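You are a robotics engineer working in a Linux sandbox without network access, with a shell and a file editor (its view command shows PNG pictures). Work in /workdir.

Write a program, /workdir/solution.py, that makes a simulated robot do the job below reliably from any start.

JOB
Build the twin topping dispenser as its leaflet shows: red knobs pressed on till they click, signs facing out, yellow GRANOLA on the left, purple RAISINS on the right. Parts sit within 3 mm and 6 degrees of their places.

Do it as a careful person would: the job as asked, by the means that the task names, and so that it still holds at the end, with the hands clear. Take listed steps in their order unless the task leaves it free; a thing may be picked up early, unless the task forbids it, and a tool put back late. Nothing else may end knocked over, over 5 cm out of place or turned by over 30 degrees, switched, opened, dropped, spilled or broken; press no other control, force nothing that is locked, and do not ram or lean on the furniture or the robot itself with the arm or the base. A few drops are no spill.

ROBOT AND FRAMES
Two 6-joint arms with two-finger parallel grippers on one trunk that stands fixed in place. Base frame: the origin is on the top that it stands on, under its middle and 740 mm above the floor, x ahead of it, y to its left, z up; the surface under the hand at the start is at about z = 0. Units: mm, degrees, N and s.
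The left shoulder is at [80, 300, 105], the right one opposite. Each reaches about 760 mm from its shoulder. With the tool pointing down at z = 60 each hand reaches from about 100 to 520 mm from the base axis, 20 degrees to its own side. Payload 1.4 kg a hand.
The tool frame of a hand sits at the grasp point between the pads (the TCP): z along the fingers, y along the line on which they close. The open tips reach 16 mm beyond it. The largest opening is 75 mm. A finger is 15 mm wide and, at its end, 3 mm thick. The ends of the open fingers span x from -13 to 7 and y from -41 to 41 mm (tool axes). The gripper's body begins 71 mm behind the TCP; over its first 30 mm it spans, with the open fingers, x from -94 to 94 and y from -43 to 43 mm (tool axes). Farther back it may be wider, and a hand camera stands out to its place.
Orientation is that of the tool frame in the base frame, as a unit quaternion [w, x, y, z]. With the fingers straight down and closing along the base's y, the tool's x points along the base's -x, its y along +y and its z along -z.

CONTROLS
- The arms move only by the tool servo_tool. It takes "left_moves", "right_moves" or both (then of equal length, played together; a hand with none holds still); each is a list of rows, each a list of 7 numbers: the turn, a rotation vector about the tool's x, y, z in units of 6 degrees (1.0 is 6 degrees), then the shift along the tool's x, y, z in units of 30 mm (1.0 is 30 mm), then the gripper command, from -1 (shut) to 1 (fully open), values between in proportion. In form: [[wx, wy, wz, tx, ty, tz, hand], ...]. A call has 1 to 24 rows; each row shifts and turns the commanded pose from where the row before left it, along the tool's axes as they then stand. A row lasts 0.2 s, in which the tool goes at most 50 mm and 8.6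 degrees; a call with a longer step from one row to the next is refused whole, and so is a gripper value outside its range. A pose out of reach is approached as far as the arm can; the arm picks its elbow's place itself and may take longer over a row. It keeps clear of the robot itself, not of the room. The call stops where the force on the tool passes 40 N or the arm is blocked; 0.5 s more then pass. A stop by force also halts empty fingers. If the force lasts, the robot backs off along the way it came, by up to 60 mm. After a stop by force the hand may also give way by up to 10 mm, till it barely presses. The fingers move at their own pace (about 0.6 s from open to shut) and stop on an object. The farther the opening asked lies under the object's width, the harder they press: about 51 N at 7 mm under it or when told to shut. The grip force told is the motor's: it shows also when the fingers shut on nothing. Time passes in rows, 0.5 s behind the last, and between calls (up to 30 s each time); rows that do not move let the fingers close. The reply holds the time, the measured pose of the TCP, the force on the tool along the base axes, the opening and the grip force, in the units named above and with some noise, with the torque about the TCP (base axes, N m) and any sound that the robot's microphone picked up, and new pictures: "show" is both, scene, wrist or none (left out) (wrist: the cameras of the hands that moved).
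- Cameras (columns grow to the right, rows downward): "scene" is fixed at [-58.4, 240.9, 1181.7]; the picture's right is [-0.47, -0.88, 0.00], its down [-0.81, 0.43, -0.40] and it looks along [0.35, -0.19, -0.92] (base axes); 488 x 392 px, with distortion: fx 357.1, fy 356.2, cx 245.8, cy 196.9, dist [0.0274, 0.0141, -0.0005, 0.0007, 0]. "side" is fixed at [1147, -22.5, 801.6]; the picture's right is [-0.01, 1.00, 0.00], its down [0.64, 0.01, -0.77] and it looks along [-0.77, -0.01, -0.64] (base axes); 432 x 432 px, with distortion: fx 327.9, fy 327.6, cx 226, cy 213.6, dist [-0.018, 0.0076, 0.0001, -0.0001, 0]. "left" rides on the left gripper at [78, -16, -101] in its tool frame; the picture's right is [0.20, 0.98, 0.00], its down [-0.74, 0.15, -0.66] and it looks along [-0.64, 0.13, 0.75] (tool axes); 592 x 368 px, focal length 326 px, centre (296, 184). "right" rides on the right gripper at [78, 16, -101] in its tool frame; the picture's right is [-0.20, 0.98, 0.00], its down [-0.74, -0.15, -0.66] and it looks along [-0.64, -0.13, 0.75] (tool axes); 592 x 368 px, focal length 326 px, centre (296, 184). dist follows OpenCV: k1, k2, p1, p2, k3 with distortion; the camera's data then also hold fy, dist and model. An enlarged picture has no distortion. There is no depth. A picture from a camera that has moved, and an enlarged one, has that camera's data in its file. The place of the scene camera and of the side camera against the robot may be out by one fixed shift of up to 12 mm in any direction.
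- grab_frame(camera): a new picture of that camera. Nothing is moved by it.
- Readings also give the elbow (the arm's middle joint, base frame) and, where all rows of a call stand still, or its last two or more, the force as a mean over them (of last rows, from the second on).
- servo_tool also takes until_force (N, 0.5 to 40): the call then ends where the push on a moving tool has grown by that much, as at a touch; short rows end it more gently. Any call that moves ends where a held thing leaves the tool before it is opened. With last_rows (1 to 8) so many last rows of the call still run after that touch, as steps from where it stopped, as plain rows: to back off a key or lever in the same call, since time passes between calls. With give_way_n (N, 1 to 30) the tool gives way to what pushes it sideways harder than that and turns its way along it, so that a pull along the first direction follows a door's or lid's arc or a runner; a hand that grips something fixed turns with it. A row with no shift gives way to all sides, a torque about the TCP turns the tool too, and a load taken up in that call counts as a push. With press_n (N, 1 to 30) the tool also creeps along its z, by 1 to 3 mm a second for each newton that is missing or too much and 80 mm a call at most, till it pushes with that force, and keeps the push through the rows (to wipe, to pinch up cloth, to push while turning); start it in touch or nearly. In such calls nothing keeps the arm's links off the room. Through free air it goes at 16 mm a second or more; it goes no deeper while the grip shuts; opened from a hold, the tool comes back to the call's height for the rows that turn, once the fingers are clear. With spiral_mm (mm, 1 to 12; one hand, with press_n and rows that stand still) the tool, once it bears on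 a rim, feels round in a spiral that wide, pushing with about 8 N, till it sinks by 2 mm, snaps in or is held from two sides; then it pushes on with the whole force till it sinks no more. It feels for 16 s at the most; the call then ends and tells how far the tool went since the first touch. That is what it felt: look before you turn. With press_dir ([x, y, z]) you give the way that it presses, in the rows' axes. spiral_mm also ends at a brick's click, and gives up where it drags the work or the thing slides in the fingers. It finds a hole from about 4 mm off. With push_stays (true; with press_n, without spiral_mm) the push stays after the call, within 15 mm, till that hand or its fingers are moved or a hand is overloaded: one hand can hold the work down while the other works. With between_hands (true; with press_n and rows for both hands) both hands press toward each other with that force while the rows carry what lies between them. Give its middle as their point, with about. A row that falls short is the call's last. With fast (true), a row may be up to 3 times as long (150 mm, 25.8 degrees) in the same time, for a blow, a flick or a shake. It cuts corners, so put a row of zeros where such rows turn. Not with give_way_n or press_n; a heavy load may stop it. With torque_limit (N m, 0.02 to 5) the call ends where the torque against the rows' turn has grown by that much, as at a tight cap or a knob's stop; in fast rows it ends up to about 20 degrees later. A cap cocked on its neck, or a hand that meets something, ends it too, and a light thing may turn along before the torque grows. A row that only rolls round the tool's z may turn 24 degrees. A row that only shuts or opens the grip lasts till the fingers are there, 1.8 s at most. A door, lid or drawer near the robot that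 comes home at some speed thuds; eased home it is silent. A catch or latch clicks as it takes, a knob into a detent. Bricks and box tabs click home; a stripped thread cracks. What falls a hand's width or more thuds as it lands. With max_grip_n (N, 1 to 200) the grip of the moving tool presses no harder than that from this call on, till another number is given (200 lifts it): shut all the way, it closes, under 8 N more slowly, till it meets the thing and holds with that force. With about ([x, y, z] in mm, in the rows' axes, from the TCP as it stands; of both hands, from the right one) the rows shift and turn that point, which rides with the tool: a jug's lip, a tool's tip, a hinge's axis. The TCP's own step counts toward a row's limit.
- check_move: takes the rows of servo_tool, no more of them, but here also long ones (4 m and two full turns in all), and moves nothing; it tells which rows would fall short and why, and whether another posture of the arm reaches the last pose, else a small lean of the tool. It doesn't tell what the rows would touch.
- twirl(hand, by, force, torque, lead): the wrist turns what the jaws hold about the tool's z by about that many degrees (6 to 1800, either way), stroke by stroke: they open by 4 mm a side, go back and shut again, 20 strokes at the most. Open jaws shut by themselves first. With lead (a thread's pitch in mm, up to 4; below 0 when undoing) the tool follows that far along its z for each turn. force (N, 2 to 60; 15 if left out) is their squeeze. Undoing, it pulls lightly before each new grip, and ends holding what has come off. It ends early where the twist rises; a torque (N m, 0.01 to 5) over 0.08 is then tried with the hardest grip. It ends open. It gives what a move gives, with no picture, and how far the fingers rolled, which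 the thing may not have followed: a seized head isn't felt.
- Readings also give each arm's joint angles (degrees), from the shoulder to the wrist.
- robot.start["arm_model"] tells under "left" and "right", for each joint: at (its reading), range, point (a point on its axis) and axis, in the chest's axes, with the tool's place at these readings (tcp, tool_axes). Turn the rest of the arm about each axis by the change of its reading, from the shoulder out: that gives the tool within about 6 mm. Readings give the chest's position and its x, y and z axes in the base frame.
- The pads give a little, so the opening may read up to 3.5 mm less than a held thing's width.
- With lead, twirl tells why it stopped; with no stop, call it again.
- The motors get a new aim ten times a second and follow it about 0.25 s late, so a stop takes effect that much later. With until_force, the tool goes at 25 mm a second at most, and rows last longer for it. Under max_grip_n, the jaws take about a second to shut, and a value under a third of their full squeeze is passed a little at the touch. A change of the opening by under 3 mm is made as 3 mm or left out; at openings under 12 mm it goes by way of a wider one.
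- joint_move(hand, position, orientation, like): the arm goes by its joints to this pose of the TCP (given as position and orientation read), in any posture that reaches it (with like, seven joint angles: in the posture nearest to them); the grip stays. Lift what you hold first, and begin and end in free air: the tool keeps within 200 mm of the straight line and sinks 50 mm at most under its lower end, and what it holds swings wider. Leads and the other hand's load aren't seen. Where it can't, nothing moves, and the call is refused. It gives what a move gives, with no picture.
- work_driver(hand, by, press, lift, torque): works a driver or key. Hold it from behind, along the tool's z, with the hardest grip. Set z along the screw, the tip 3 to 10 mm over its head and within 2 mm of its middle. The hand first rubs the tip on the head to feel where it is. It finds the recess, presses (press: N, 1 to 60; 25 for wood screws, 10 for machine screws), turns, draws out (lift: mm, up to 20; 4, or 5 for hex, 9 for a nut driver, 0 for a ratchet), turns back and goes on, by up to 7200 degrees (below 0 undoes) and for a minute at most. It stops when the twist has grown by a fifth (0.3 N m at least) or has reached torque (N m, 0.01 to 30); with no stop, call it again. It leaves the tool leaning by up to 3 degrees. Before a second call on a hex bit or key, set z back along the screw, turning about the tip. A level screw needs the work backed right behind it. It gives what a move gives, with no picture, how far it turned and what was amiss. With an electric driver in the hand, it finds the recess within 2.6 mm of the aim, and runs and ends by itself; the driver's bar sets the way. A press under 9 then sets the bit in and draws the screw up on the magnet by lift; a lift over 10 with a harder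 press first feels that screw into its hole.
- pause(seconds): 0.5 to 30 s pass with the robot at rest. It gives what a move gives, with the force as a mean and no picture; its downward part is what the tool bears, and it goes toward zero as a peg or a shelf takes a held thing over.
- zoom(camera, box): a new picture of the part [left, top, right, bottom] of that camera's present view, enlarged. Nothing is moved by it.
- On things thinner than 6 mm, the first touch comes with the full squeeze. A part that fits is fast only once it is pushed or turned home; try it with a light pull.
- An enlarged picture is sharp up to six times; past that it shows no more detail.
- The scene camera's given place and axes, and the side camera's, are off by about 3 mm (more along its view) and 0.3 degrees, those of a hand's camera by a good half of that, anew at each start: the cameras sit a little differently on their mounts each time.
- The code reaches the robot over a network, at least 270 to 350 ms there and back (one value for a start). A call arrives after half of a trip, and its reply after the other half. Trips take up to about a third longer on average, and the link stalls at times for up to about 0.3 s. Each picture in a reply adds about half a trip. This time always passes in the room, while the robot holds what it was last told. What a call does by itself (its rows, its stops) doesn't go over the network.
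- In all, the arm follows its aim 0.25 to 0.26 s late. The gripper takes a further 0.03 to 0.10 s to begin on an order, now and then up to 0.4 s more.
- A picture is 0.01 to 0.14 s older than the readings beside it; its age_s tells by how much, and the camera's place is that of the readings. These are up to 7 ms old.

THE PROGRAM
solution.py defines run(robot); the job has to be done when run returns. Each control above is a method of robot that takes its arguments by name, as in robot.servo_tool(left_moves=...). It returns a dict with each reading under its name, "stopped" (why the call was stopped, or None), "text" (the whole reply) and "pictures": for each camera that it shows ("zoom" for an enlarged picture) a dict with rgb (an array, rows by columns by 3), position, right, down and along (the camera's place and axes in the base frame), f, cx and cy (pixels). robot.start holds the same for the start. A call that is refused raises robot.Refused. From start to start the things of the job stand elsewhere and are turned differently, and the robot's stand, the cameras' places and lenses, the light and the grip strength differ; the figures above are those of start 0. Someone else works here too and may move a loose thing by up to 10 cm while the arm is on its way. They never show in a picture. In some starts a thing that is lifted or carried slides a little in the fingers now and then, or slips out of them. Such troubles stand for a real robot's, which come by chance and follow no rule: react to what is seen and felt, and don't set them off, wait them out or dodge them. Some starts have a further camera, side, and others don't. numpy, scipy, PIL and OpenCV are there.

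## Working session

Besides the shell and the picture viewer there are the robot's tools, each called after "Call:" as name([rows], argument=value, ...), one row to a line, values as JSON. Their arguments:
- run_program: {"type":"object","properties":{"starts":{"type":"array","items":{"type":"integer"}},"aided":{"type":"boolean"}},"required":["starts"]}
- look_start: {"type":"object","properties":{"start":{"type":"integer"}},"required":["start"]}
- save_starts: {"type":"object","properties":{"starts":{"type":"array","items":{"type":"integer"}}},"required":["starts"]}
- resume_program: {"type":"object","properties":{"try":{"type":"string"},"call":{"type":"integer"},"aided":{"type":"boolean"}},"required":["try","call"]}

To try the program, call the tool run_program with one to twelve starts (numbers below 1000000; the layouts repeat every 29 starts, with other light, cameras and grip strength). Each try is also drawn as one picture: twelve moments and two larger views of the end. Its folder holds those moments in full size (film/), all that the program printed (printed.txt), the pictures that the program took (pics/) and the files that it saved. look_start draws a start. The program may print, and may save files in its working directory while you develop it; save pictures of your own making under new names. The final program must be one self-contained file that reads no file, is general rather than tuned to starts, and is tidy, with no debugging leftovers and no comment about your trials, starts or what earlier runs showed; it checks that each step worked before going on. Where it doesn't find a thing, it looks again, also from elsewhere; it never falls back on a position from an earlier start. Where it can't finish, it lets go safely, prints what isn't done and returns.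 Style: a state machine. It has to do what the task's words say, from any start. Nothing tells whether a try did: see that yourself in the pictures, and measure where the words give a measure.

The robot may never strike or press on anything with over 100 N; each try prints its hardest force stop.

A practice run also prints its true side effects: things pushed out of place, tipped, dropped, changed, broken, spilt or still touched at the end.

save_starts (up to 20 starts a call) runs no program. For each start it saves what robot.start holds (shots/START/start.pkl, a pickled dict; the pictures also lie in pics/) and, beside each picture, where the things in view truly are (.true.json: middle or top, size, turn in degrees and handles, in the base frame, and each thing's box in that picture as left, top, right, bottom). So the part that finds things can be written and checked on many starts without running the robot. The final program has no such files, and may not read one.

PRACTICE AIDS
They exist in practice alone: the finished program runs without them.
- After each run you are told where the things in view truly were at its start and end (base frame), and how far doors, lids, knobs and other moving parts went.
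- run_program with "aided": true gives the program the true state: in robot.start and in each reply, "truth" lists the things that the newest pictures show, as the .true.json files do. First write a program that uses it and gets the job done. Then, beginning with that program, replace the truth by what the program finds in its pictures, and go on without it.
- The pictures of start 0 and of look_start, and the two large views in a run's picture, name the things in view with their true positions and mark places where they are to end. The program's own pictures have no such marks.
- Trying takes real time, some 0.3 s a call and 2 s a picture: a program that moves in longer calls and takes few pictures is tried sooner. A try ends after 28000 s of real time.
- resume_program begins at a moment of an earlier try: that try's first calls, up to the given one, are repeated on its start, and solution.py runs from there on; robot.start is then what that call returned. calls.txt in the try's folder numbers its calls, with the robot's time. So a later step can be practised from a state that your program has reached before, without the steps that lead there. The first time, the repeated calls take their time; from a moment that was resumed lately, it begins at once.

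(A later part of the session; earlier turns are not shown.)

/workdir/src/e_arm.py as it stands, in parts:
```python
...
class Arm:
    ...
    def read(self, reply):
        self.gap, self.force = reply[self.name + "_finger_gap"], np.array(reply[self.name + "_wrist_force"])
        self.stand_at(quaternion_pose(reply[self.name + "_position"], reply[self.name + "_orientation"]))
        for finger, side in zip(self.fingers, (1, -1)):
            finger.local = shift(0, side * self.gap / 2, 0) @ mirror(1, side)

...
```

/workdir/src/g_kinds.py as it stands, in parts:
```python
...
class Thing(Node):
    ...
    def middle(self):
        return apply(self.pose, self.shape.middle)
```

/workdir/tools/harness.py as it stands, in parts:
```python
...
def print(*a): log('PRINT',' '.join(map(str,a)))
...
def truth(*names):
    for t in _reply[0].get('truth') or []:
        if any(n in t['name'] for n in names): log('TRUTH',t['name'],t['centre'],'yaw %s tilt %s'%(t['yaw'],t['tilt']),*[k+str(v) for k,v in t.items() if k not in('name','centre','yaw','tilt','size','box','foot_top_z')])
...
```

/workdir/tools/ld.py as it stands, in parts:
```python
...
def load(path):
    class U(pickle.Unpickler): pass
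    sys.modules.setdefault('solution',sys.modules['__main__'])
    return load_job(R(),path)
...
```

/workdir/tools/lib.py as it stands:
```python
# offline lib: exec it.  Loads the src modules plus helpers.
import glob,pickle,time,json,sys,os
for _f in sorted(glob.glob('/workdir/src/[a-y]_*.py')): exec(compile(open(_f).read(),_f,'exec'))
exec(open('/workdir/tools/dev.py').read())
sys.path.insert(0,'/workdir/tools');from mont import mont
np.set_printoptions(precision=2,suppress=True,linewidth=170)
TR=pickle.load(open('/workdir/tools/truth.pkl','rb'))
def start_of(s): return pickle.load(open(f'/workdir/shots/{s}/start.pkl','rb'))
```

```bash
cd /workdir; sed -n 300,600p src/j_job.py; cat tools/harness.py tools/mk.sh tools/sm.sh tools/fn.sh
```

```text
        self.rig.grip(arm, 0)
        miss = twist(shift(-PAD) @ inv(arm.hand.pose) @ thing.pose @ hold @ shift(PAD)) * (0, 1, 0, 1, 0, 1)
        if abs(arm.gap + 1.5 - self.move.width) > 4:
            raise Setback(f"the fingers shut to {arm.gap} mm")
        arm.load, lift = thing, LIFT[0, 0] if thing.parent is None else self.bench.stand.pose[:3, :3] @ thing.kind.ways[0, -3]
        thing.ride_on(arm.hand, arm.hand.pose @ shift(PAD) @ untwist(miss) @ shift(-PAD) @ inv(hold))
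        self.sight.unsettle(thing)
        self.rig.line(arm, moved(tool, lift))
        return self.carry

    def check_load(self, afar=False):
        arm = self.carrier
        if abs(arm.gap + 1.5 - self.move.width) > 7:
            raise Lost(arm.load)
        self.sight.look(arm.load, arm, afar)

    def place(self, offset):
        """Where the carried part is to be at an offset of its way."""
        site = self.move.target
        if site.station is None:
            return moved(site.pose @ self.move.twin, offset)
        return moved(self.bench.seat(site.thing.kind, site.station) @ self.move.twin, self.bench.stand.pose[:3, :3] @ offset)

    def tool_at(self, offset):
        return self.place(offset) @ inv(self.move.thing.local)

    def carry(self):
        arm, thing = self.carrier, self.carrier.load
        self.check_load()
        move = plan_move(self.bench, thing, self.station, arm, self.move.width, self.move.cost + 3)
        if not np.isfinite(move.cost):
            return self.lay_aside
        self.move = move
        if not self.allowed(self.way_tools(inv(thing.local))):
            return self.carry
        self.stage, self.probes, self.snaps = 0, 0, self.rig.snaps
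        postures, seated = [self.posture(arm, self.tool_at(offset)) for offset in self.move.way[:-2]], self.move.target.station is not None
        if seated:
            self.watch(arm, postures, apply(self.place(self.move.way[-3]), thing.shape.skin))
        else:
            self.make_way(arm, postures)
        way, angle = apart(thing.pose, self.place(self.move.way[-3]))
        if seated and way < 15 and angle < 15:
            self.stage = len(self.move.way) - 3
        elif not self.arrive(arm, self.tool_at(self.move.way[0]), self.check_load):
            return self.carry
        return self.line_up if seated else self.set_down

    def let_go(self, parent, pose):
        arm, thing, out = self.move.arm, self.move.thing, self.move.target.out
        self.rig.grip(arm, spare(self.move.width, True))
        arm.load, thing.station, self.snaps = None, self.move.target.station, np.inf
        thing.ride_on(parent, pose)
        self.sight.unsettle(thing)
        tool = arm.frames(arm.goal)[6]
        self.rig.line(arm, moved(tool, STAND_OFF * backward(tool, out)))

    def set_down(self):
        arm, thing = self.move.arm, self.move.thing
        self.rig.settle(arm, 1.5, 2)
        self.check_load()
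        self.rig.line(arm, self.tool_at(np.zeros(3)))
        self.rig.settle(arm, 1.0, 1)
        pose = self.place(np.zeros(3))
        thing.relays, thing.tumbled = thing.relays + 1, thing.tumbled and pose[2, 2] < 0.9
        self.let_go(None, moved(pose, (thing.pose - pose)[:3, 3] * (1, 1, 0)))
        self.sight.look(thing, arm)
        return self.choose

    def lay_aside(self):
        """Put down a part that can't be put in as it is held, and find it anew."""
        arm, thing = self.carrier, self.carrier.load
        tool = plan_drop(self.bench, arm)
        self.travel(arm, self.posture(arm, moved(tool, STAND_OFF * Z)))
        self.rig.line(arm, tool)
        self.rig.grip(arm, spare(arm.gap))
        arm.load = None
        thing.ride_on(None, thing.pose)
        self.sight.forget(thing)
        self.rig.line(arm, moved(tool, STAND_OFF * backward(tool)))
        return self.survey

    # -------- putting it in

    def miss(self, offset):
        """How far the leading end of the carried part is off an offset of its way, as a share of its play."""
        thing = self.move.thing
        place = thing.kind.twin(self.place(offset), thing.pose)
        error = apply(thing.pose, thing.kind.lead) - apply(place, thing.kind.lead)
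        error = np.abs(error @ self.bench.stand.pose[:3, :3]).max(0)
        return max((error / thing.kind.play).max(), apart(thing.pose, place)[1] / 3)

    def shortfall(self, offset):
        return (self.move.thing.pose - self.place(offset))[:3, 3] @ self.move.target.out

    def line_up(self):
        """Go to the next point of the way and correct by sight, most closely at the last one before the seat."""
        arm, thing, way = self.move.arm, self.move.thing, self.move.way
        last, offset = self.stage == len(way) - 3, way[self.stage]
        if last:
            offset = offset + self.aside()
        for within in (0.55, 0.65, 0.75, 0.85, 1.0, 1.5) if last else (3, 3, 3, 4):
            self.rig.line(arm, self.tool_at(offset))
            self.rig.settle(arm, within * min(thing.kind.play), 2)
            self.check_load(afar=True)
            if self.miss(offset) < within:
                self.stage += not last
                return self.insert if last else self.line_up
        raise Setback(f"the {thing.kind.name} doesn't come into line")

    def aside(self):
        """After a miss, the part is tried a little off the line that the pictures give."""
        u, v = PROBES[self.probes]
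        return u * X + v * (Z if self.move.thing.kind.name == "knob" else Y)

    def insert(self):
        arm, way = self.move.arm, self.move.way
        for offset in (way[-2] + self.aside(), way[-1]):
            self.rig.line(arm, self.tool_at(offset), 6)
            self.rig.settle(arm, 1.2, 1)
            if self.shortfall(offset) > 1.8:
                self.check_load(afar=True)
            if self.shortfall(offset) > 2.8:
                return self.withdraw
        self.rig.settle(arm, 1.2, 2)
        return self.brace if self.move.thing.kind.name == "knob" else self.release

    def brace(self):
        """Hold the stand down with the free hand, if that gets there."""
        arm, other = self.move.arm, self.other(self.move.arm)
        lead = arm.bend(arm.goal, self.move.thing.middle) @ self.bench.stand.pose[:3, :3] @ THRUST
        busy = arm.balls(arm.goal + np.outer((0, 18, 36), lead), arm.gap).reshape(-1, 4)
        self.set_opening(other, 0)
        plan, self.hold = plan_brace(self.bench, other, self.station, busy), None
        if plan and self.rig.allows(other, other.solve(plan[0][None])):
            tool, tip, force = plan
            self.rig.move({other: self.bench.route(other, self.posture(other, moved(tool, STAND_OFF * Z)))})
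            self.rig.settle(other, 2, 1)
            self.sight.look(self.bench.stand, other)
            self.rig.line(other, moved(tool, -2 * Z))
            self.hold = Push(other, tip)
            for share in (0.3, 0.7, 1):
                self.rig.bear(self.hold, -share * force * Z)
        return self.press

    def press(self):
        """Push the knob harder and harder till it snaps. The push slants down, which keeps the housing in its seat."""
        arm, knob = self.move.arm, self.move.thing
        push, start = Push(arm, apply(knob.pose, 6 * Z)), self.shortfall(np.zeros(3))
        thrust = self.bench.stand.pose[:3, :3] @ (THRUST * (1, 1, 1 if self.hold else 1.5))
        for force in np.arange(6, 34.5, 2.8):
            if not self.rig.bear(push, force * unit(thrust)) or self.rig.snaps > self.snaps or norm(arm.force) > 34 \
                    or self.shortfall(np.zeros(3)) < start - 16:
                break
        self.rig.relax(push)
        if self.hold:
            self.rig.relax(self.hold)
            self.rig.line(self.hold.arm, moved(self.hold.arm.frames(self.hold.rest)[6], STAND_OFF * Z))
        self.sight.unsettle(self.bench.stand)
        if self.rig.snaps == self.snaps:
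            print("press: the knob hasn't snapped")
            self.check_load(afar=True)
            return self.withdraw
        return self.leave_knob

    def leave_knob(self):
        """A knob that has snapped is never taken again, for its wheel would come with it."""
        self.sight.look(self.move.thing, self.move.arm, afar=True)
        self.rig.line(self.move.arm, self.tool_at(np.zeros(3)))
        self.let_go(self.bench.stand, self.move.thing.pose)
        return self.choose

    def withdraw(self):
        """Take the part out again, to try it a little aside."""
        self.rig.line(self.move.arm, self.tool_at(self.move.way[-3]))
        self.probes += 1
        if self.probes == len(PROBES):
            raise Setback(f"the {self.move.thing.kind.name} doesn't go in")
        return self.line_up

    def release(self):
        self.let_go(self.bench.stand, self.place(np.minimum(self.move.way[-1], 0)))
        return self.inspect

    def sits(self, thing):
        seat = self.bench.seat(thing.kind, thing.station)
        way, angle = apart(thing.kind.twin(thing.pose, seat), seat)
        return way < 2.6 and angle < 4.5

    def inspect(self):
        arm, thing = self.move.arm, self.move.thing
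        for _ in range(2):
            self.sight.look(thing, arm, afar=True)
            if self.sits(thing):
                break
        return self.judge(thing)

    def judge(self, thing):
        """A part that doesn't sit is taken up again, but a pan that lies in its rails is pushed home."""
        seat = self.bench.seat(thing.kind, thing.station)
        error = twist(inv(seat) @ thing.kind.twin(thing.pose, seat))
        print(f"{thing.kind.name} {self.station}: {error.round(1)}")
        if not self.sits(thing):
            if thing.kind.name != "pan" or np.abs(error[[0, 1, 2, 3, 5]]).max() > 2.5:
                thing.station = None
        return self.choose

    def shortness(self, pan):
        return -(inv(self.bench.seat(pan.kind, pan.station)) @ pan.pose)[1, 3]

    def plan_shove(self, pan):
        self.move, self.station = plan_push(self.bench, pan, self.shortness(pan)), pan.station
        return self.begin(lambda: plan_push(self.bench, pan, self.shortness(pan)), self.shove, self.choose)

    def shove(self):
        arm, pan, way = self.move.arm, self.move.thing, self.move.way
        tools = self.way_tools(self.move.hold)
        self.make_way(arm, [self.posture(arm, tools[1])])
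        self.set_opening(arm, NARROWEST)
        if not self.arrive(arm, tools[0], lambda: self.sight.look(pan, arm)):
            return self.choose
        self.rig.settle(arm, 1.5, 2)
        self.sight.look(pan, arm)
        for offset in (way[1], way[-1] + 3 * Y):
            self.rig.line(arm, self.place(offset) @ self.move.hold, 6)
            self.rig.settle(arm, 1.5, 3)
        pan.pose = self.place(np.zeros(3))
        self.sight.unsettle(pan)
        for offset in (way[1], way[0]):
            self.rig.line(arm, self.place(offset) @ self.move.hold)
        return self.inspect

    # -------- setbacks and the end

    def back_off(self, arm):
        """Stop pressing on whatever holds the arm back, and go some way back along its trail."""
        if arm.load is None and arm.gap < arm.opening + 3:
            arm.opening = max(arm.opening, float(spare(self.move.width if self.move else WIDEST)))
        trail = np.array([*arm.trail, arm.q])
        places = arm.reading_at(trail)[:, :3, 3]
        nearest = np.argmin(np.linalg.norm(places[:-1] - places[-1], axis=1)) if arm.trail else 0
        back = trail[nearest::-1]
        way = np.cumsum(np.linalg.norm(np.diff(places[nearest::-1], axis=0, prepend=places[-1:]), axis=1))
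        enough = (way > 15) & (self.bench.room(arm, back) > 6) | (way > 70)
        arm.goal, arm.trim = arm.q, np.zeros(6)
        self.rig.grip(arm, arm.opening)
        self.rig.move({arm: back[:np.argmax(enough) + 1 if enough.any() else None]}, CREEP, slack=25)

    def recover(self):
        arm = self.move.arm if self.move else None
        if self.carrier and self.carrier.load.kind.name == "knob" and self.rig.snaps > self.snaps:
            self.let_go(self.bench.stand, self.place(np.zeros(3)))
        elif isinstance(self.trouble, Lost):
            self.sight.forget(self.trouble.thing)
        for each in self.arms:
            if each.jolted or each is arm and self.bench.room(each, each.q[None])[0] < 6:
                each.jolted = False
                self.back_off(each)
        return self.survey

    def review(self):
        """Look over the parts that could have been nudged since they were put in."""
        self.reviews += 1
        for station in range(2):
            parts = [t for t in self.bench.things if t.station == station and t.kind.name in ("pan", "cover", *SIGNS)]
            front = -self.bench.stand.pose[:3, 1]
            arm = self.face(np.vstack([apply(t.pose, t.shape.skin[:12]) for t in parts]), 330, 650,
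                            lambda lines: 2 * lines @ unit(front + 0.5 * Z))
            for thing in parts:
                self.sight.look(thing, arm, afar=True)
                if not self.sits(thing) and self.reviews < 3:
                    self.move, self.station = None, station
                    return self.judge(thing)
        return self.finish

    def give_up(self):
        seats = self.open_seats()
        print(f"not done: {', '.join(name for name, _ in seats)} and the steps that follow" if seats else "not checked to the end")
        for step in [self.lay_aside] * bool(self.carrier) + [self.finish]:
            try:
                step()
            except Exception as setback:
                self.note(setback)

    def finish(self):
        for arm in self.arms:
            self.travel(arm, outward(arm, HOME))


def run(robot):
    job = Job(robot)
    while job.state:
        job.step()

# ---- development harness: logging, overlays, state pickles, resume
import io,os,sys,traceback
_LOG=open('log.txt','w',buffering=1);_T=[0.,0]
def log(*a): _LOG.write('%6.1f c%d '%tuple(_T)+' '.join(x if isinstance(x,str) else np.array2string(np.asarray(x,float),precision=1,suppress_small=True,floatmode='fixed') for x in a)+'\n')
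_print=print
def print(*a): log('PRINT',' '.join(map(str,a)))
_call=Rig.call
class TimeUp(BaseException): pass
_reply=[None];_truth={}
_lim=[1800.,time.time(),None]
def _call2(s,control,**k):
    if _lim[2] is None: _lim[2]=_T[0] if _T[0] else s.robot.start['t']
    if _T[0]-_lim[2]>_lim[0] or time.time()-_lim[1]>1.6*_lim[0]+200: raise TimeUp()
    r=_call(s,control,**k);_T[0]=r.get('t',_T[0]);_T[1]+=1;_reply[0]=r
    for t in r.get('truth') or []: _truth[t['name']+str(t.get('id',''))]=t
    if r.get('stopped'): log('STOP',r['stopped'])
    for w in('heard','slid','slip'):
        for l in r['text'].split('\n'):
            if w in l and not l.startswith('stopped'): log('HEARD',l[:200]);break
    if control=='servo_tool':
        for h,a in s.arms.items():
            if h+'_moves' in k: _last[h]=len(k[h+'_moves'])
    return r
_last={};Rig.call=_call2
_moves=[];_play=Rig.play
def _play2(s,paths,**k):
    q0={a:a.q for a in paths};r=_play(s,paths,**k)
    for a,p in paths.items(): _moves.append((a.name,len(p),q0[a],a.goal,a.q,inverse(inv(a.shoulder)@a.aim),a.heading,a.trim,a.lag(),a.stray(),a.load is not None,_job[0].state.__name__ if _job[0] else ''))
    for a,p in paths.items(): log('   mv',a.name[0],'n%d'%len(p),'lag',a.lag(),'F',a.force,'gap %.1f'%a.gap)
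    return r
Rig.play=_play2
_study=Sight.study;_n=[0];_job=[None]
def _study2(s,views,suspect=None):
    _n[0]+=1;names={id(c):n for n,c in s.rig.cameras.items()}
    data=[(names[id(v.camera)],cv2.imencode('.jpg',v.rgb,[1,97,cv2.IMWRITE_JPEG_SAMPLING_FACTOR,cv2.IMWRITE_JPEG_SAMPLING_FACTOR_444])[1],v.f,v.centre+.5) for v in views]
    _job[0].looked=(data,suspect);save_job(_job[0],'look%03d.pkl'%_n[0]);_job[0].looked=None
    t0=time.process_time();L=suspect.local if suspect else None
    fit,ch=_study(s,views,suspect)
    if ch is not None: log("  CHANGE",twist(ch))
    log('  look%d'%_n[0],'+'.join(names[id(v.camera)][:2] for v in views),'%.1fs'%(time.process_time()-t0),*(['d',twist(inv(L)@suspect.local),'*%d/%.2f'%(fit.seen[suspect],fit.support[suspect])] if suspect else []),' '.join('%s %d/%.2f'%(t.kind.name[:3],fit.seen[t],fit.support[t]) for t in fit.things if fit.seen[t]>25 and t is not suspect and (fit.support[t]<.36 or t.kind.name=='stand')))
    return fit,ch
Sight.study=_study2
_pan=Rig.panorama
def _pan2(s,*a):
    v=_pan(s,*a)
    if not os.path.exists('pano.pkl') and _T[1]<30: pickle.dump(dict(pic=png(dict(rgb=v.rgb,f=v.f,cx=v.centre[0]+.5,cy=v.centre[1]+.5)),start=dict(s.robot.start),q={h:a.q for h,a in s.arms.items()}),open('pano.pkl','wb'))
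    return v
Rig.panorama=_pan2
_note=Job.note
def _note2(s,e):
    if not isinstance(e,Setback): log('CRASH',traceback.format_exc()[-900:]);_conf['crashes']=_conf.get('crashes',0)+1
    if _conf.get('crashes',0)>2: raise TimeUp()
    _note(s,e)
Job.note=_note2
_miss=Job.miss
def _miss2(s,o):
    m=_miss(s,o);t=s.move.thing;P=t.kind.twin(s.place(o),t.pose);R=s.bench.stand.pose[:3,:3]
    log('  miss',o,'%.2f'%m,np.r_[rotvec(t.pose@inv(P))@R,(t.pose-P)[:3,3]@R]);return m
Job.miss=_miss2
def save_job(job,path):
    class P(pickle.Pickler):
        def persistent_id(s,o):
            if o is job.rig.robot: return 'robot'
            if isinstance(o,Site): return 'N' if path.startswith('look') else None
            if isinstance(o,Kind): return 'K'+o.name
            if isinstance(o,Shape): return 'S'+next((n for n,k in job.bench.kinds.items() if k.shape is o),'')
            if isinstance(o,type) and o.__name__ in globals() and globals()[o.__name__] is o: return 'C'+o.__name__
            if o is job.bench.chart and o is not None:
                if _chart[0] is not o:
                    _chart[:]=o,os.path.abspath('chart%d.npz'%_T[1]);v=o[0].__self__;np.savez_compressed(_chart[1],d=o[2].astype(np.uint16),f=v.f,c=v.centre)
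                return 'H'+_chart[1]
    job.sight.views,vs=[],job.sight.views
    old=job.state;job.state=old.__name__ if old else None;tr=job.__dict__.pop('trouble',None)
    with open(path,'wb') as f: P(f).dump(job.__dict__ and (job,_T[1]))
    job.state=old;job.trouble=tr;job.sight.views=vs
_chart=[None,None];_KF=[]
def load_job(robot,path):
    if not _KF: _KF.extend((make_kinds(),finger_shape()))
    K,F=_KF;ch=[]
    class U(pickle.Unpickler):
        def persistent_load(s,i):
            if i=='robot': return robot
            if i=='N': return None
            if i[0]=='H': ch.append(i[1:]);return None
            return K[i[1:]] if i[0]=='K' else globals()[i[1:]] if i[0]=='C' else K[i[1:]].shape if i[1:] else F
    job,n=U(open(path,'rb')).load();job.state=getattr(job,job.state) if job.state else None;_T[1]=n
    for k,v in dict(hold=None,mishaps=0,fumbles=0,blind_spots=[],reviews=0,snaps=np.inf).items(): job.__dict__.setdefault(k,v)
    job.rig.__dict__.setdefault('snaps',0);job.sight.views=[]
    for t in job.bench.things: t.__dict__.setdefault('tumbled',False);t.__dict__.setdefault('unread',t.kind.name in SIGNS)
    if ch:
        z=np.load(ch[0]);v=View(dict(rgb=np.zeros((8,8,3),np.uint8),f=float(z['f']),cx=z['c'][0]+.5,cy=z['c'][1]+.5),job.rig.cameras['scene']);job.bench.chart=(v.project,v.f,z['d'].astype(np.float32));_chart[:]=job.bench.chart,ch[0]
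    return job
def _reduce(self,protocol): return _new,(type(self),),self.__dict__
def _new(c): return c.__new__(c)
def report(job):
    b=job.bench
    if not b.all('stand'): return
    for t in b.things:
        if t.station is not None:
            N=b.stand.pose@shift(STATIONS[t.station],0,0)@t.kind.seat;P=t.kind.twin(t.pose,N)
            log('END',t.kind.name,str(t.station),(P[:3,3]-N[:3,3])@b.stand.pose[:3,:3],'%.1f'%apart(P,N)[1])
def drive(job,until=lambda:False):
    while job.state and not until():
        m=job.move;name=job.state.__name__
        log('==',name,*([m.thing.kind.name,m.arm.name,'st %s'%job.station,'relay' if m.target.station is None else '','cost %.1f w %.0f'%(m.cost,m.width),m.way[0],m.way[-1]] if m and name not in('choose','survey','finish','search','read_signs','review') else []),'cpu %.0f'%time.process_time())
        if name in('choose','line_up','carry','release','brace','press','insert'): save_job(job,'job%d.pkl'%_T[1])
        if name=='choose' and job.open_seats() and job.open_seats()[0][0]==_conf.get('stop'): break
        job.step()
        if time.time()-_lim[1]>1.6*_lim[0]+200: raise TimeUp()
def truth(*names):
    for t in _reply[0].get('truth') or []:
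        if any(n in t['name'] for n in names): log('TRUTH',t['name'],t['centre'],'yaw %s tilt %s'%(t['yaw'],t['tilt']),*[k+str(v) for k,v in t.items() if k not in('name','centre','yaw','tilt','size','box','foot_top_z')])
def snap(job,name,cam,points=None):
    cv2.imwrite(name+'.png',job.rig.view(cam,points).rgb[...,::-1])
_conf={}
def run(robot):
    _conf.update(eval(open('/workdir/tools/conf.txt').read()));conf=_conf
    resume=conf.get('resume') if robot.start['t']>0 else None
    if isinstance(resume,list): resume=min(resume,key=lambda p:abs(p[0]-robot.start['t']))[1]
    job=load_job(robot,resume) if resume else Job(robot)
    _job[0]=job;_lim[:]=conf.get('tmax',1800),time.time(),robot.start['t'];_T[0]=robot.start['t'];_reply[0]=robot.start
    try:
        if 'experiment' in globals(): experiment(job)
        else: drive(job)
    except TimeUp:
        log('TIMEUP');_print('TIMEUP')
    except Exception:
        log('CRASH',traceback.format_exc());_print(traceback.format_exc()[-600:])
    pickle.dump(_moves,open('moves.pkl','wb'));save_job(job,'job_end.pkl');report(job)
    _print('placed',sum(t.station is not None for t in job.bench.things),'cpu %.0f'%time.process_time(),'calls',_T[1])
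#!/bin/bash
# dev build: tools/mk.sh "conf dict" [experiment.py]
cd /workdir; echo "${1:-{\}}" > tools/conf.txt; cat src/[a-y]_*.py tools/dev.py tools/harness.py $2 > solution.py; python -m py_compile solution.py
#!/bin/bash
# sm.sh run : summary (prints, sounds, stops, crashes) of each log
for d in /workdir/runs/$1*; do echo "--- $(basename $d) $(tail -1 <(grep -v ' END ' $d/log.txt) | cut -c1-60)"; grep "PRINT\|HEARD\|STOP\|CRASH\|TIMEUP\|Error" $d/log.txt | grep -v "PRINT [a-z]* \[" | sed 's/PRINT //;s/HEARD heard://;s/  */ /g;s/\.[0-9] c[0-9]*//' | cut -c1-110 | head -${2:-40} | tr '\n' '|'; echo; done
L () 
{ 
    grep -v "END" runs/$1/log.txt | awk -v a=$2 -v b=$3 '$1>=a && $1<=b' | grep -v "${4:-  mv }" | cut -c1-${5:-150} | sed 's/  */ /g'
}
```

```bash
cd /workdir
. tools/fn.sh; L 028_start6 195 260 xxx 170 | head -70; cat tools/ld.py tools/lk.py
```

```text
 195.9 c96 mv r n7 lag [-0.3 -0.4 0.3 1.5 0.7 -0.6] F [-1.9 1.6 0.5] gap 14.1
 197.0 c97 mv r n1 lag [ 0.0 -0.6 0.2 1.0 0.1 -0.2] F [-0.8 -0.3 0.1] gap 14.1
 199.2 c98 mv r n6 lag [-0.1 0.1 0.3 -1.0 -0.7 -0.4] F [ 0.2 0.6 -0.6] gap 14.1
 201.1 c99 mv r n5 lag [ 0.2 0.5 -0.0 -0.6 -0.9 -1.7] F [-0.5 -0.3 -3.9] gap 14.1
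 201.1 c99 == inspect pan right st 1 cost 0.3 w 0 [ 0.0 -23.4 20.0] [0.0 0.0 0.0] cpu 23
 201.1 c102 look15 ri+le+si 0.4s d [ 0.0 0.3 -0.7 0.6 -1.0 -0.2] *369/0.51 sta 1471/0.61
 201.1 c102 PRINT pan 1: [ 0. 0.3 -0.7 0.6 -1. -0.2]
 201.1 c102 == choose cpu 24
 201.1 c104 == approach pan left st 0 relay cost 8.3 w 2 [ 0.0 0.0 20.0] [0.0 0.0 0.0] cpu 25
 210.8 c105 mv l n20 lag [-0.0 -0.0 0.1 1.1 1.0 -1.0] F [ 0.4 -0.9 -0.1] gap 19.9
 210.8 c106 look16 le 0.2s d [ 0.0 -0.0 -0.1 0.3 0.8 -0.0] *79/0.58 lea 31/0.30 sta 98/0.42 hop 584/0.29
 214.7 c107 mv l n11 lag [ 0.4 -0.0 0.2 2.1 2.8 -0.8] F [-1.0 0.6 1.4] gap 19.9
 215.9 c108 mv l n1 lag [-0.2 -0.1 0.0 -0.0 0.4 0.0] F [-0.1 0.1 0.7] gap 19.9
 215.9 c109 look17 le 0.1s d [ 0.0 0.0 -0.1 0.2 -0.2 -0.0] *135/0.57 hou 60/0.15
 215.9 c109 == grasp pan left st 0 relay cost 8.3 w 2 [ 0.0 0.0 20.0] [0.0 0.0 0.0] cpu 26
 218.1 c110 mv l n3 lag [ 0.1 -0.0 -0.1 -0.2 -1.5 -0.3] F [ 0.6 -0.8 1.6] gap 19.9
 219.8 c111 mv l n4 lag [-0.1 0.1 0.0 0.2 -0.3 -0.5] F [0.0 0.4 0.8] gap 19.9
 221.5 c112 mv l n1 lag [-0.0 0.1 -0.1 -0.4 -0.8 0.1] F [ 0.0 -0.4 0.4] gap 2.1
 223.2 c113 mv l n4 lag [-0.1 -0.3 -0.1 -1.1 -0.3 1.9] F [ 0.3 0.6 -1.4] gap 2.1
 223.2 c113 == carry pan left st 0 relay cost 8.3 w 2 [ 0.0 0.0 20.0] [0.0 0.0 0.0] cpu 26
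 223.2 c114 look18 le 0.1s d [-0.3 0.2 0.1 -0.3 -0.4 0.1] *127/0.63 hou 69/0.12
 223.2 c114 PRINT carry: the housing isn't where it was
 223.2 c114 == recover pan left st 0 relay cost 8.3 w 2 [ 0.0 0.0 20.0] [0.0 0.0 0.0] cpu 26
 223.2 c114 == survey cpu 26
 233.3 c116 mv l n36 lag [ 1.0 -0.2 -0.1 -2.2 -2.8 5.0] F [-1.0 0.0 0.1] gap 2.1
 242.2 c118 mv r n35 lag [ 0.1 0.2 -0.1 0.1 4.1 -1.0] F [ 0.9 0.9 -2.2] gap 14.1
 242.2 c127 == carry pan left st 0 relay cost 8.3 w 2 [ 0.0 0.0 20.0] [0.0 0.0 0.0] cpu 29
 242.2 c128 look19 le 0.1s d [-0.2 0.9 0.0 -0.1 0.3 -0.5] *129/0.58 
# offline: exec it; load(path) gives a job from a pickle with current sources
exec(open('/workdir/tools/lib.py').read())
_src=open('/workdir/tools/harness.py').read()
exec(_src[_src.index('def save_job'):_src.index('def run(')].replace("_T[1]=n","pass"))
import io
class R:
    class Refused(Exception): pass
def load(path):
    class U(pickle.Unpickler): pass
    sys.modules.setdefault('solution',sys.modules['__main__'])
    return load_job(R(),path)
def log(*a): print(*a)
def load_look(run,n):
    job=load(f'/workdir/runs/{run}/look{int(n):03d}.pkl');data,suspect=job.looked
    views=[View(dict(rgb=cv2.imdecode(j,1),f=f,cx=c[0],cy=c[1]),job.rig.cameras[name],job.rig.blockers(name)) for name,j,f,c in data]
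    return job,views,suspect
# montage of looks (re-fitted with current sources): lk.py rundir cols scale n[:view[:x,y,w,h]] ...   (n with suffix b = before the fit, r = raw)
exec(open('/workdir/tools/ld.py').read())
d,cols,sc=sys.argv[1],int(sys.argv[2]),float(sys.argv[3]);ims=[]
for a in sys.argv[4:]:
    n,*rest=a.split(':');job,views,sus=load_look(d,n.rstrip('br'))
    if n[-1] not in 'br':
        L=sus.local if sus else None;fit,ch=job.sight.study(views,sus);print(end="" if ch is None else "CHANGE %s "%twist(ch))
        if sus: print(n,sus.kind.name,twist(inv(L)@sus.local),fit.seen[sus],round(fit.support[sus],2))
    for k,v in enumerate(views):
        if rest and str(k) not in rest[0]: continue
        im=draw(v,job.bench.things if n[-1]!='r' else [],job.sight.hiders(),scale=sc,gain=1.3,gap=6)
        if len(rest)>1: x,y,w,h=(int(float(t)*sc) for t in rest[1].split(','));im=im[y:y+h,x:x+w].copy()
        cv2.putText(im,n,(3,14),0,.5,(255,255,255),1);ims.append(im)
mont(ims,'/workdir/v/a.png',cols)
```

```bash
cd /workdir; . tools/fn.sh; bash tools/sm.sh 028_start6 14; grep -n "held back" runs/028_start6/log.txt | head -3; t=$(grep "held back" runs/028_start6/log.txt | head -1 | awk '{print $1}'); L 028_start6 $(python -c "print($t-25)") $(python -c "print($t+12)") xxx 170 | head -40; python tools/lk.py 028_start6 2 1 17 18
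```

```text
--- 028_start6 1352.5 c708    mv r n17 lag [-0.3  0.3 -0.1 -3.3 -0.1  1.0] 
 173 pan 1: [ 0.1 0.6 0. 1.2 -17.4 -0.5]| 201 pan 1: [ 0. 0.3 -0.7 0.6 -1. -0.2]| 223 carry: the housing isn't where it was| 317 line_up: the chute isn't where it was| 403 pan 0: [ 0.2 -0.2 0.4 -0.4 0.5 0.3]| 464 chute 1: [-0.2 0.2 -0. 0.5 0.1 -0.1]| 526 chute 0: [-0.1 -0. -0. 1.1 0. 0.1]| 590 housing 1: [-0.1 -0. 0. 0.6 0.2 0.3]| 610 approach: the left arm is held back| 663 approach: the left arm is held back| 709 approach: the left arm is held back| 755 approach: the left arm is held back| 800 approach: the left arm is held back| 839 approach: the left arm is held back|
327: 610.3 c343 PRINT approach: the left arm is held back
342: 663.8 c367 PRINT approach: the left arm is held back
356: 709.3 c391 PRINT approach: the left arm is held back
 585.4 c332 mv r n4 lag [-0.2 -0.2 -0.1 -0.1 0.2 0.5] F [1.3 0.7 0.7] gap 57.3
 586.9 c333 mv r n3 lag [ 0.1 0.1 -0.1 -1.0 0.5 0.1] F [0.8 0.3 0.0] gap 57.3
 586.9 c333 == release housing right st 1 cost 2.9 w 58 [ 0.0 0.0 32.0] [0.0 0.0 0.0] cpu 51
 588.5 c334 mv r n1 lag [-0.2 0.2 -0.1 -0.5 -0.8 -0.0] F [0.9 0.1 0.5] gap 67.4
 590.4 c335 mv r n5 lag [-0.2 0.4 0.2 -1.5 0.5 -1.3] F [-2.2 1.7 -1.0] gap 67.4
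 590.4 c335 == inspect housing right st 1 cost 2.9 w 58 [ 0.0 0.0 32.0] [0.0 0.0 0.0] cpu 51
 590.4 c338 look58 ri+si+sc 0.4s d [ 0.1 0.0 0.0 -0.6 -0.2 0.3] *336/0.69 sta 809/0.60 hou 26/0.07
 590.4 c338 PRINT housing 1: [-0.1 -0. 0. 0.6 0.2 0.3]
 590.4 c338 == choose cpu 51
 590.4 c340 == approach housing left st 0 cost 9.4 w 58 [ 0.0 0.0 32.0] [0.0 0.0 0.0] cpu 56
 610.3 c343 mv l n49 lag [ -0.4 3.2 -0.8 -5.1 -6.2 -15.9] F [0.6 3.4 5.8] gap 74.8
 610.3 c343 PRINT approach: the left arm is held back
 610.3 c343 == recover housing left st 0 cost 9.4 w 58 [ 0.0 0.0 32.0] [0.0 0.0 0.0] cpu 56
 611.5 c344 mv l n1 lag [0.3 0.0 0.2 0.3 1.0 0.6] F [1.2 1.9 2.2] gap 74.8
 613.7 c345 mv l n6 lag [ 0.3 -0.1 0.0 -0.1 -0.1 0.7] F [-1.0 0.0 -0.8] gap 74.8
 613.7 c345 == survey cpu 56
17 pan [ 0.    0.01 -0.1   0.22 -0.13 -0.01] 135 0.56
18 pan [-0.3   0.23  0.06 -0.25 -0.43  0.05] 127 0.62
```

View /workdir/v/a.png

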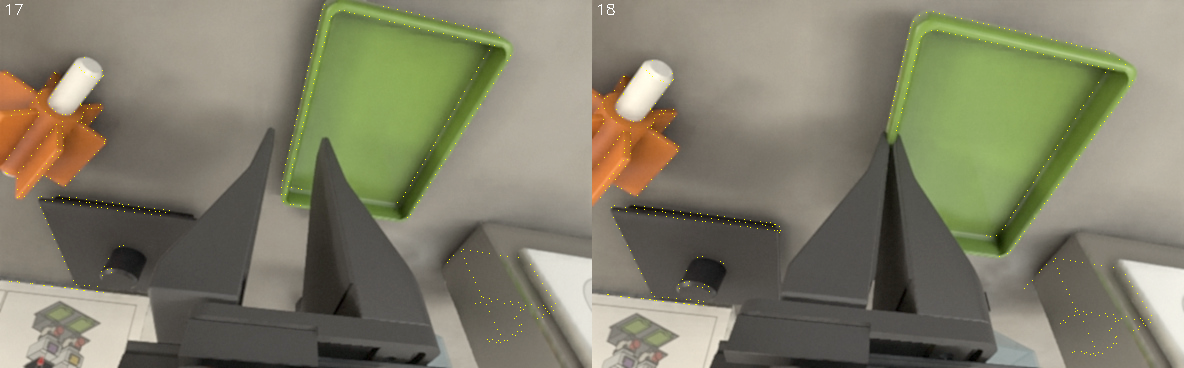

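```bash
cd /workdir; cat > /tmp/a.py <<'E'
exec(open('/workdir/tools/ld.py').read())
import glob
T=pickle.load(open('tools/truth.pkl','rb'))
for t in T[6]: print(t['name'],t['centre'],t.get('yaw'),t.get('size'))
for f in sorted(glob.glob('runs/028_start6/job*.pkl'),key=lambda f:int(re.sub(r'\D','',f.split('/')[-1]) or 99999))[::9]:
    j=load(f);print(f,[(t.kind.name[:3],t.middle.round().tolist()) for t in j.bench.things if t.kind.name in('housing',)])
E
python /tmp/a.py; ls runs/028_start6 | grep -v "look\|job" ; sed -n 1,200p tools/lib.py | head -60; cat tools/dev.py
```

```text
dispenser stand [327.0, -163.0, 54.0] -80.0 [260.0, 156.0, 108.0]
catch pan [363.0, 225.0, 11.0] 91.0 [80.0, 125.0, 22.0]
black chute [265.0, 91.0, 19.0] 5.0 [57.0, 57.0, 38.0]
wheel housing [170.0, 207.0, 20.0] 67.0 [58.0, 58.0, 40.0]
paddle wheel [379.0, 71.0, 21.0] -127.0 [46.0, 41.0, 84.0]
clear hopper [525.0, 263.0, 53.0] 82.0 [96.0, 104.0, 106.0]
granola sign [467.0, -124.0, 22.0] -91.0 [50.0, 4.0, 36.0]
hopper cover [492.0, 92.0, 16.0] -88.0 [96.0, 96.0, 31.0]
catch pan [289.0, -399.0, 11.0] 22.0 [80.0, 125.0, 22.0]
black chute [179.0, -140.0, 19.0] -93.0 [57.0, 57.0, 38.0]
wheel housing [106.0, -436.0, 20.0] 34.0 [58.0, 58.0, 40.0]
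paddle wheel [493.0, -215.0, 21.0] -94.0 [46.0, 41.0, 84.0]
clear hopper [522.0, -556.0, 53.0] -101.0 [96.0, 104.0, 106.0]
raisins sign [519.0, -124.0, 22.0] -91.0 [50.0, 4.0, 36.0]
hopper cover [481.0, -420.0, 16.0] -157.0 [96.0, 96.0, 31.0]
red knob [142.0, -54.0, 15.0] -71.0 [42.0, 42.0, 29.0]
runs/028_start6/job37.pkl [('hou', [165.0, 199.0, 20.0]), ('hou', [466.0, 352.0, 20.0])]
runs/028_start6/job113.pkl [('hou', [165.0, 199.0, 20.0]), ('hou', [466.0, 352.0, 20.0])]
runs/028_start6/job203.pkl [('hou', [165.0, 200.0, 20.0]), ('hou', [437.0, 431.0, 29.0])]
runs/028_start6/job271.pkl [('hou', [164.0, 200.0, 20.0]), ('hou', [437.0, 431.0, 29.0])]
runs/028_start6/job331.pkl [('hou', [334.0, -235.0, 131.0]), ('hou', [438.0, 431.0, 29.0])]
runs/028_start6/job490.pkl [('hou', [334.0, -236.0, 116.0]), ('hou', [438.0, 432.0, 29.0])]
runs/028_start6/job651.pkl [('hou', [334.0, -236.0, 116.0]), ('hou', [441.0, 436.0, 29.0])]
calls.txt
chart127.npz
chart179.npz
chart358.npz
chart37.npz
chart381.npz
chart405.npz
chart429.npz
chart451.npz
chart469.npz
chart490.npz
chart512.npz
chart533.npz
chart555.npz
chart577.npz
chart608.npz
chart634.npz
chart651.npz
chart673.npz
chart696.npz
film
film.png
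log.txt
moves.pkl
pano.pkl
pics
printed.txt
solution.py
# offline lib: exec it.  Loads the src modules plus helpers.
import glob,pickle,time,json,sys,os
for _f in sorted(glob.glob('/workdir/src/[a-y]_*.py')): exec(compile(open(_f).read(),_f,'exec'))
exec(open('/workdir/tools/dev.py').read())
sys.path.insert(0,'/workdir/tools');from mont import mont
np.set_printoptions(precision=2,suppress=True,linewidth=170)
TR=pickle.load(open('/workdir/tools/truth.pkl','rb'))
def start_of(s): return pickle.load(open(f'/workdir/shots/{s}/start.pkl','rb'))

# ---- development helpers (not in the final program)
import pickle,time
TRUE_KIND={'dispenser stand':'stand','catch pan':'pan','black chute':'chute','wheel housing':'housing','paddle wheel':'wheel','clear hopper':'hopper','granola sign':'granola','raisins sign':'raisins','hopper cover':'cover','red knob':'knob'}
TRUE_OFF={'pan':(0,8.5,0),'wheel':(0,10.5,20.6),'hopper':(0,4,0),'granola':(0,0,4),'raisins':(0,0,4)}
def truth_poses(truth):
    out=[]
    for t in truth:
        k=TRUE_KIND.get(t['name'])
        if k is None: continue
        T=flat(t['centre'][0],t['centre'][1],t['yaw']);out.append((k,T@shift(TRUE_OFF.get(k,(0,0,0)))))
        if k=='granola': out.append(('rack',T@shift(0,26,0)))
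    return out
def unpng(p): return dict(p,rgb=cv2.imdecode(p['rgb'],1)) if p['rgb'].ndim<3 else p
def png(p): return dict(p,rgb=cv2.imencode('.png',p['rgb'])[1])
def draw(view,things,hiders=None,scale=1,gain=1.,gap=5):
    im=(255*(view.rgb[...,::-1]/255.)**(1/gain)).astype(np.uint8)
    im=cv2.resize(im,None,fx=scale,fy=scale,interpolation=cv2.INTER_CUBIC if scale>=1 else cv2.INTER_AREA)
    for t in things:
        i=visible_edges(view,t,things if hiders is None else hiders,gap/scale)
        for u,v in (view.project(apply(t.pose,t.shape.points[i]))[0]+.5)*scale:
            if 0<=u<im.shape[1] and 0<=v<im.shape[0]: im[int(v),int(u)]=(0,255,255) if t.shape.tint else (255,0,255)
    return im
```

View /workdir/shots/6/pics/000_scene.png

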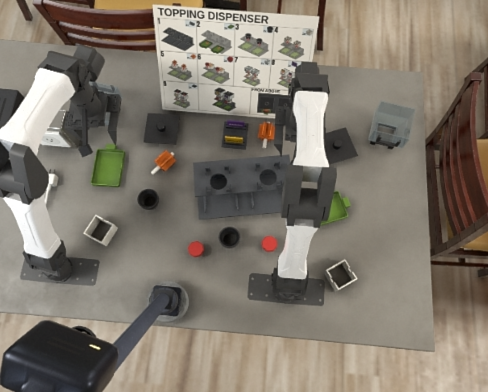

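```bash
cd /workdir; ls runs/*/pano.pkl | tr '\n' ' '; for f in t1 t2 t5 t7 t8 t9; do echo "#### $f"; head -c 700 tools/$f.py; echo; done
```

```text
runs/011_start0/pano.pkl runs/011_start1/pano.pkl runs/012_start0/pano.pkl runs/012_start2/pano.pkl runs/013_start0/pano.pkl runs/013_start4/pano.pkl runs/015_start0/pano.pkl runs/015_start3/pano.pkl runs/015_start5/pano.pkl runs/015_start6/pano.pkl runs/015_start7/pano.pkl runs/017_start0/pano.pkl runs/017_start3/pano.pkl runs/017_start5/pano.pkl runs/017_start6/pano.pkl runs/017_start7/pano.pkl runs/018_start0/pano.pkl runs/018_start3/pano.pkl runs/018_start5/pano.pkl runs/018_start6/pano.pkl runs/018_start7/pano.pkl runs/028_start0/pano.pkl runs/028_start10/pano.pkl runs/028_start3/pano.pkl runs/028_start5/pano.pkl runs/028_start6/pano.pkl runs/028_start7/pano.pkl #### t1
exec(open('/workdir/tools/lib.py').read())
t0=time.time()
SH={k:globals()[k+'_shape']() for k in 'stand pan chute housing wheel knob hopper cover rack leaflet finger'.split()}
SH['granola']=sign_shape('yellow');SH['raisins']=sign_shape('purple')
print('shapes',time.time()-t0,sum(s.field.nbytes for s in SH.values())/1e6,{k:len(s.points) for k,s in SH.items()})
s=int(sys.argv[1]);log=pickle.load(open(f'runs/008_start{s}/log.pkl','rb'));st=start_of(s)
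B=Belief();arms={h:Arm(h,B,st,SH['finger']) for h in SIDE}
things=[];rng=np.random.default_rng(0)
for k,T in truth_poses(log[0]['truth']):
    n=Node(T@flat(*rng.normal(0,1,3)),shape=SH[k]);n.k=k;n.true=T;things.append(n);B.doubt(n,[.05,.05,1.5,1.
#### t2
exec(open('/workdir/tools/lib.py').read())
class R:
    Refused=Exception
cands={'F':(60,-45,60,40),'E':(130,5,75,30),'H':(135,20,35,20),'I':(140,35,30,0),'J':(0,-65,45,40),'K':(30,-65,60,30),'L':(110,20,35,20),'M':(0,-50,40,20),'C':(90,25,30,20)}
hid={k:[] for k in cands};out=[]
for s in range(29):
    r=R();r.start=start_of(s);rig=Rig(r);p=r.start['pictures']['scene']
    P=np.array([t['centre'] for t in TR[s]],float);u=rig.pixels('scene',P);size=rig.lenses['scene'][2]
    m=np.minimum(u,size-u).min(1)*p['position'][2]/p['f']
    out+=[(s,t['name'],t['centre'],int(x)) for t,x in zip(TR[s],m) if x<50]

    for k,c in cands.items():
        for h,a in rig.arms.items(): a.q=np.array([SIDE[h]*
#### t5
import sys;A=sys.argv[1:]
__name__='x';exec(open('/workdir/tools/t3.py').read())
def circ(im,v,balls,sc,col):
    P,d=v.project(balls[:,:3])
    for p,dd,b in zip(P,d,balls):
        if dd>b[3]: cv2.circle(im,(int((p[0]+.5)*sc),int((p[1]+.5)*sc)),int(sc*v.f*b[3]/dd),col,1)
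ims=[]
# hand pictures of run 008 that show the other arm, and fixed views
for s,cam in ((0,'side'),(2,'side'),(5,'scene'),(3,'scene')):
    r=R();r.start=start_of(s);rig=Rig(r)
    if cam not in r.start['pictures']: continue
    v=View(r.start['pictures'][cam],rig.cameras[cam]);a=rig.arms['right']
    sc=4;im=cv2.resize(v.rgb[...,::-1],None,fx=sc,fy=sc,interpolation=cv2.INTER_CUBIC);im=(255*(im/255.)**.7).astype(np.uint8)
#### t7
import sys;A=sys.argv[1:]
__name__='x';exec(open('/workdir/tools/t3.py').read())
ims=[]
for f in A:
    d=pickle.load(open(f,'rb'));r=R();r.start=d['start'];rig=Rig(r)
    for h,a in rig.arms.items(): a.stand_at(a.reading_at(d['q'][h]))
    b=Bench(rig);S=Sight(b);v=View(unpng(d['pic']),rig.cameras['scene'],rig.blockers('scene'));S.find(v);S.fit([v]).accept();b.map_clutter(v)
    print(S.missing(),v.grain());im=v.rgb[...,::-1].copy();im[b.chart[2]==0,2]=255;ims.append(cv2.resize(im,None,fx=.4,fy=.4,interpolation=cv2.INTER_AREA))
mont(ims,'v/a.png',3)

#### t8
exec(open('/workdir/tools/ld.py').read())
for p in sys.argv[1:]:
    job=load(p);m=job.move;arm=m.arm;other=job.other(arm)
    postures=[job.posture(arm,job.tool_at(o)) for o in m.way[:-2]]
    pts=apply(job.place(m.way[-3]),m.thing.shape.skin)
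    def tr(a,q):
        eye=(a.frames(q)[6]@a.camera.local)[:3,3];print(p,a.name,q.round(),eye.round(),unit(eye-pts.mean(0)),job.bench.exposure(eye,pts,arm.balls(postures[-1],arm.gap),arm.load),len(pts))
    job.travel=tr;t0=time.time();job.watch(arm,postures,pts);print('%.2fs'%(time.time()-t0))

#### t9
exec(open('/workdir/tools/ld.py').read())
for n in sys.argv[2:]:
    job,views,sus=load_look(sys.argv[1],n);arm=job.move.arm;st=job.bench.stand
    L=sus.local[:3,:3]
    print(n,'lag',arm.lag().round(1),'goal-q',(arm.goal-arm.q).round(2),'orth',np.abs(L@L.T-np.eye(3)).max(),np.abs(arm.hand.pose[:3,:3]@arm.hand.pose[:3,:3].T-np.eye(3)).max(), twist(inv(arm.hand.pose)@arm.frames(arm.q)[6]).round(2),twist(inv(arm.hand.pose)@arm.frames(arm.solve(arm.hand.pose))[6]).round(2))
```

```bash
cd /workdir; . tools/fn.sh; bash tools/sm.sh 028_start5 30; t=$(grep "survey: the move stopped" runs/028_start5/log.txt | head -1 | awk '{print $1}'); L 028_start5 $(python -c "print($t-30)") $(python -c "print($t+42)") xxx 170 | head -50; c=$(grep "survey: the move stopped" runs/028_start5/log.txt | head -1 | awk '{print $2}' | tr -d c); sed -n "$((c-1)),$((c+1))p" runs/028_start5/calls.txt | cut -c1-600
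```

```text
--- 028_start5 1512.2 c975    mv r n17 lag [-0.1  0.1  0.1 -1.4 -0.4  1.3] 
 181 pan 0: [-0.1 -0.1 -0.5 0.1 -0.1 0.5]| 240 approach: the pan isn't where it was| 348 pan 1: [ 0.1 0.5 0.1 0.3 -0.6 1.4]| 364 approach: the leaflet isn't where it was| 446 chute 1: [-0.1 -0.1 -0. 0.6 0.7 -0.3]| 476 grasp: the move stopped: out of reach| 594 chute 0: [-0. 0.1 0. 0. 0.8 -0.1]| 654 housing 1: [-0. -0.1 -0.1 -0.3 0.3 -0.3]| 707 housing 0: [ 0. 0. 0.1 0.4 0.1 -0.3]| 753 wheel 0: [ 0. -0. -0.2 -0.4 0.7 -0.2]| 800 wheel 1: [ 0.1 -0. 0.1 -0.6 0.7 -0.2]| 878 snap| 975 snap|1025 line_up: the hopper isn't where it was|1072 line_up: the hopper isn't where it was|1116 line_up: the hopper isn't where it was|1160 survey: the move stopped: out of reach|1222 line_up: the hopper isn't where it was|1266 line_up: the hopper isn't where it was|1310 line_up: the hopper isn't where it was|1358 survey: the move stopped: out of reach|1412 carry: the left arm is held back|1420 survey: the left arm is held back|1453 carry: the left arm is held back|1484 lay_aside: the left arm is held back|1487 recover: the left arm is held back|1490 recover: the left arm is held back|1493 recover: the left arm is held back|1496 recover: the left arm is held back|1499 recover: the left arm is held back|
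1133.3 c752 mv r n30 lag [ 0.3 0.2 -0.2 1.8 -6.1 -5.2] F [ 0.5 -1.5 2.8] gap 0.0
1133.3 c763 == lay_aside hopper left st 1 cost 0.8 w 2 [ 0.0 0.0 38.0] [0.0 0.0 0.0] cpu 93
1146.2 c764 mv l n20 lag [ 1.4 0.1 0.2 2.5 0.7 -3.0] F [ 1.6 0.6 -0.1] gap 2.3
1148.0 c765 mv l n5 lag [ 1.4 0.1 0.3 1.6 3.0 -3.4] F [ 0.3 1.3 -1.0] gap 2.3
1149.6 c766 mv l n1 lag [ 1.2 0.8 0.4 -0.5 3.5 -4.0] F [1.9 1.4 1.0] gap 20.7
1151.5 c767 mv l n5 lag [ 1.3 1.4 0.0 -3.4 4.5 -5.9] F [ 2.9 -0.2 0.5] gap 20.7
1151.5 c767 == survey cpu 93
1160.0 c769 PRINT survey: the move stopped: out of reach
1160.0 c769 == recover hopper left st 1 cost 0.8 w 2 [ 0.0 0.0 38.0] [0.0 0.0 0.0] cpu 93
1161.0 c770 mv l n1 lag [-0.1 -0.0 0.1 -0.1 0.1 -0.1] F [ 0.2 0.1 -0.6] gap 20.7
1164.3 c771 mv l n12 lag [ 0.2 -0.2 -0.1 1.0 1.5 1.6] F [-1.4 4.9 7.1] gap 20.7
1164.3 c771 == survey cpu 93
1166.3 c772 mv l n6 lag [-0.8 -0.9 -0.1 -1.2 6.8 -3.6] F [-1.2 2.4 6.4] gap 20.7
1166.3 c783 == choose cpu 96
1166.3 c785 == approach hopper left st 1 cost 1.6 w 2 [ 0.0 0.0 38.0] [0.0 0.0 0.0] cpu 100
1188.7 c787 mv l n38 lag [-0.1 -0.0 -0.4 -0.7 -2.4 7.6] F [ 5.5 -1.4 2.9] gap 20.7
1189.9 c788 mv l n1 lag [-0.1 -0.5 -0.1 0.5 -1.4 4.7] F [-6.2 0.6 -2.7] gap 20.7
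1189.9 c789 look120 le 0.1s d [ 0.0 -0.0 0.0 0.1 0.0 0.0] *81/0.42 
1192.5 c790 mv l n6 lag [-0.1 -0.3 0.0 2.1 -0.0 2.5] F [ 0.6 -0.6 0.9] gap 20.7
1193.6 c791 mv l n1 lag [-0.1 -0.4 0.0 2.0 0.6 0.8] F [-1.2 0.7 0.7] gap 20.7
1193.6 c792 look121 le 0.2s d [-0.0 -0.0 -0.1 0.1 0.2 -0.0] *575/0.37 
1193.6 c792 == grasp hopper left st 1 cost 1.6 w 2 [ 0.0 0.0 38.0] [0.0 0.0 0.0] cpu 100
1195.7 c793 mv l n3 lag [-0.4 -0.2 -0.2 1.2 -0.4 -0.0] F [ 3.9 -1.7 2.6] gap 20.7
1197.3 c794 mv l n4 lag [-0.1 -0.0 -0.1 1.3 0.2 -0.5] F [ 5.2 -1.8 0.7] gap 20.7
1198.3 c795 mv l n1 lag [ 0.1 0.1 -0.0 -0.7 1.0 -1.5] F [-2.9 0.6 -0.9] gap 20.7
1199.4 c796 mv l n1 lag [ 0.0 -0.0 -0.2 0.3 0.2 1.3] F [-0.1 -0.9 0.3] gap 20.7
1200.9 c797 mv l n1 lag [-0.1 -0.4 0.4 0.7 -0.5 0.9] F [-2.3 -0.4 0.1] gap 2.3
768 1157.1 s servo_tool
769 1160.0 s servo_tool
770 1161.0 s servo_tool
```

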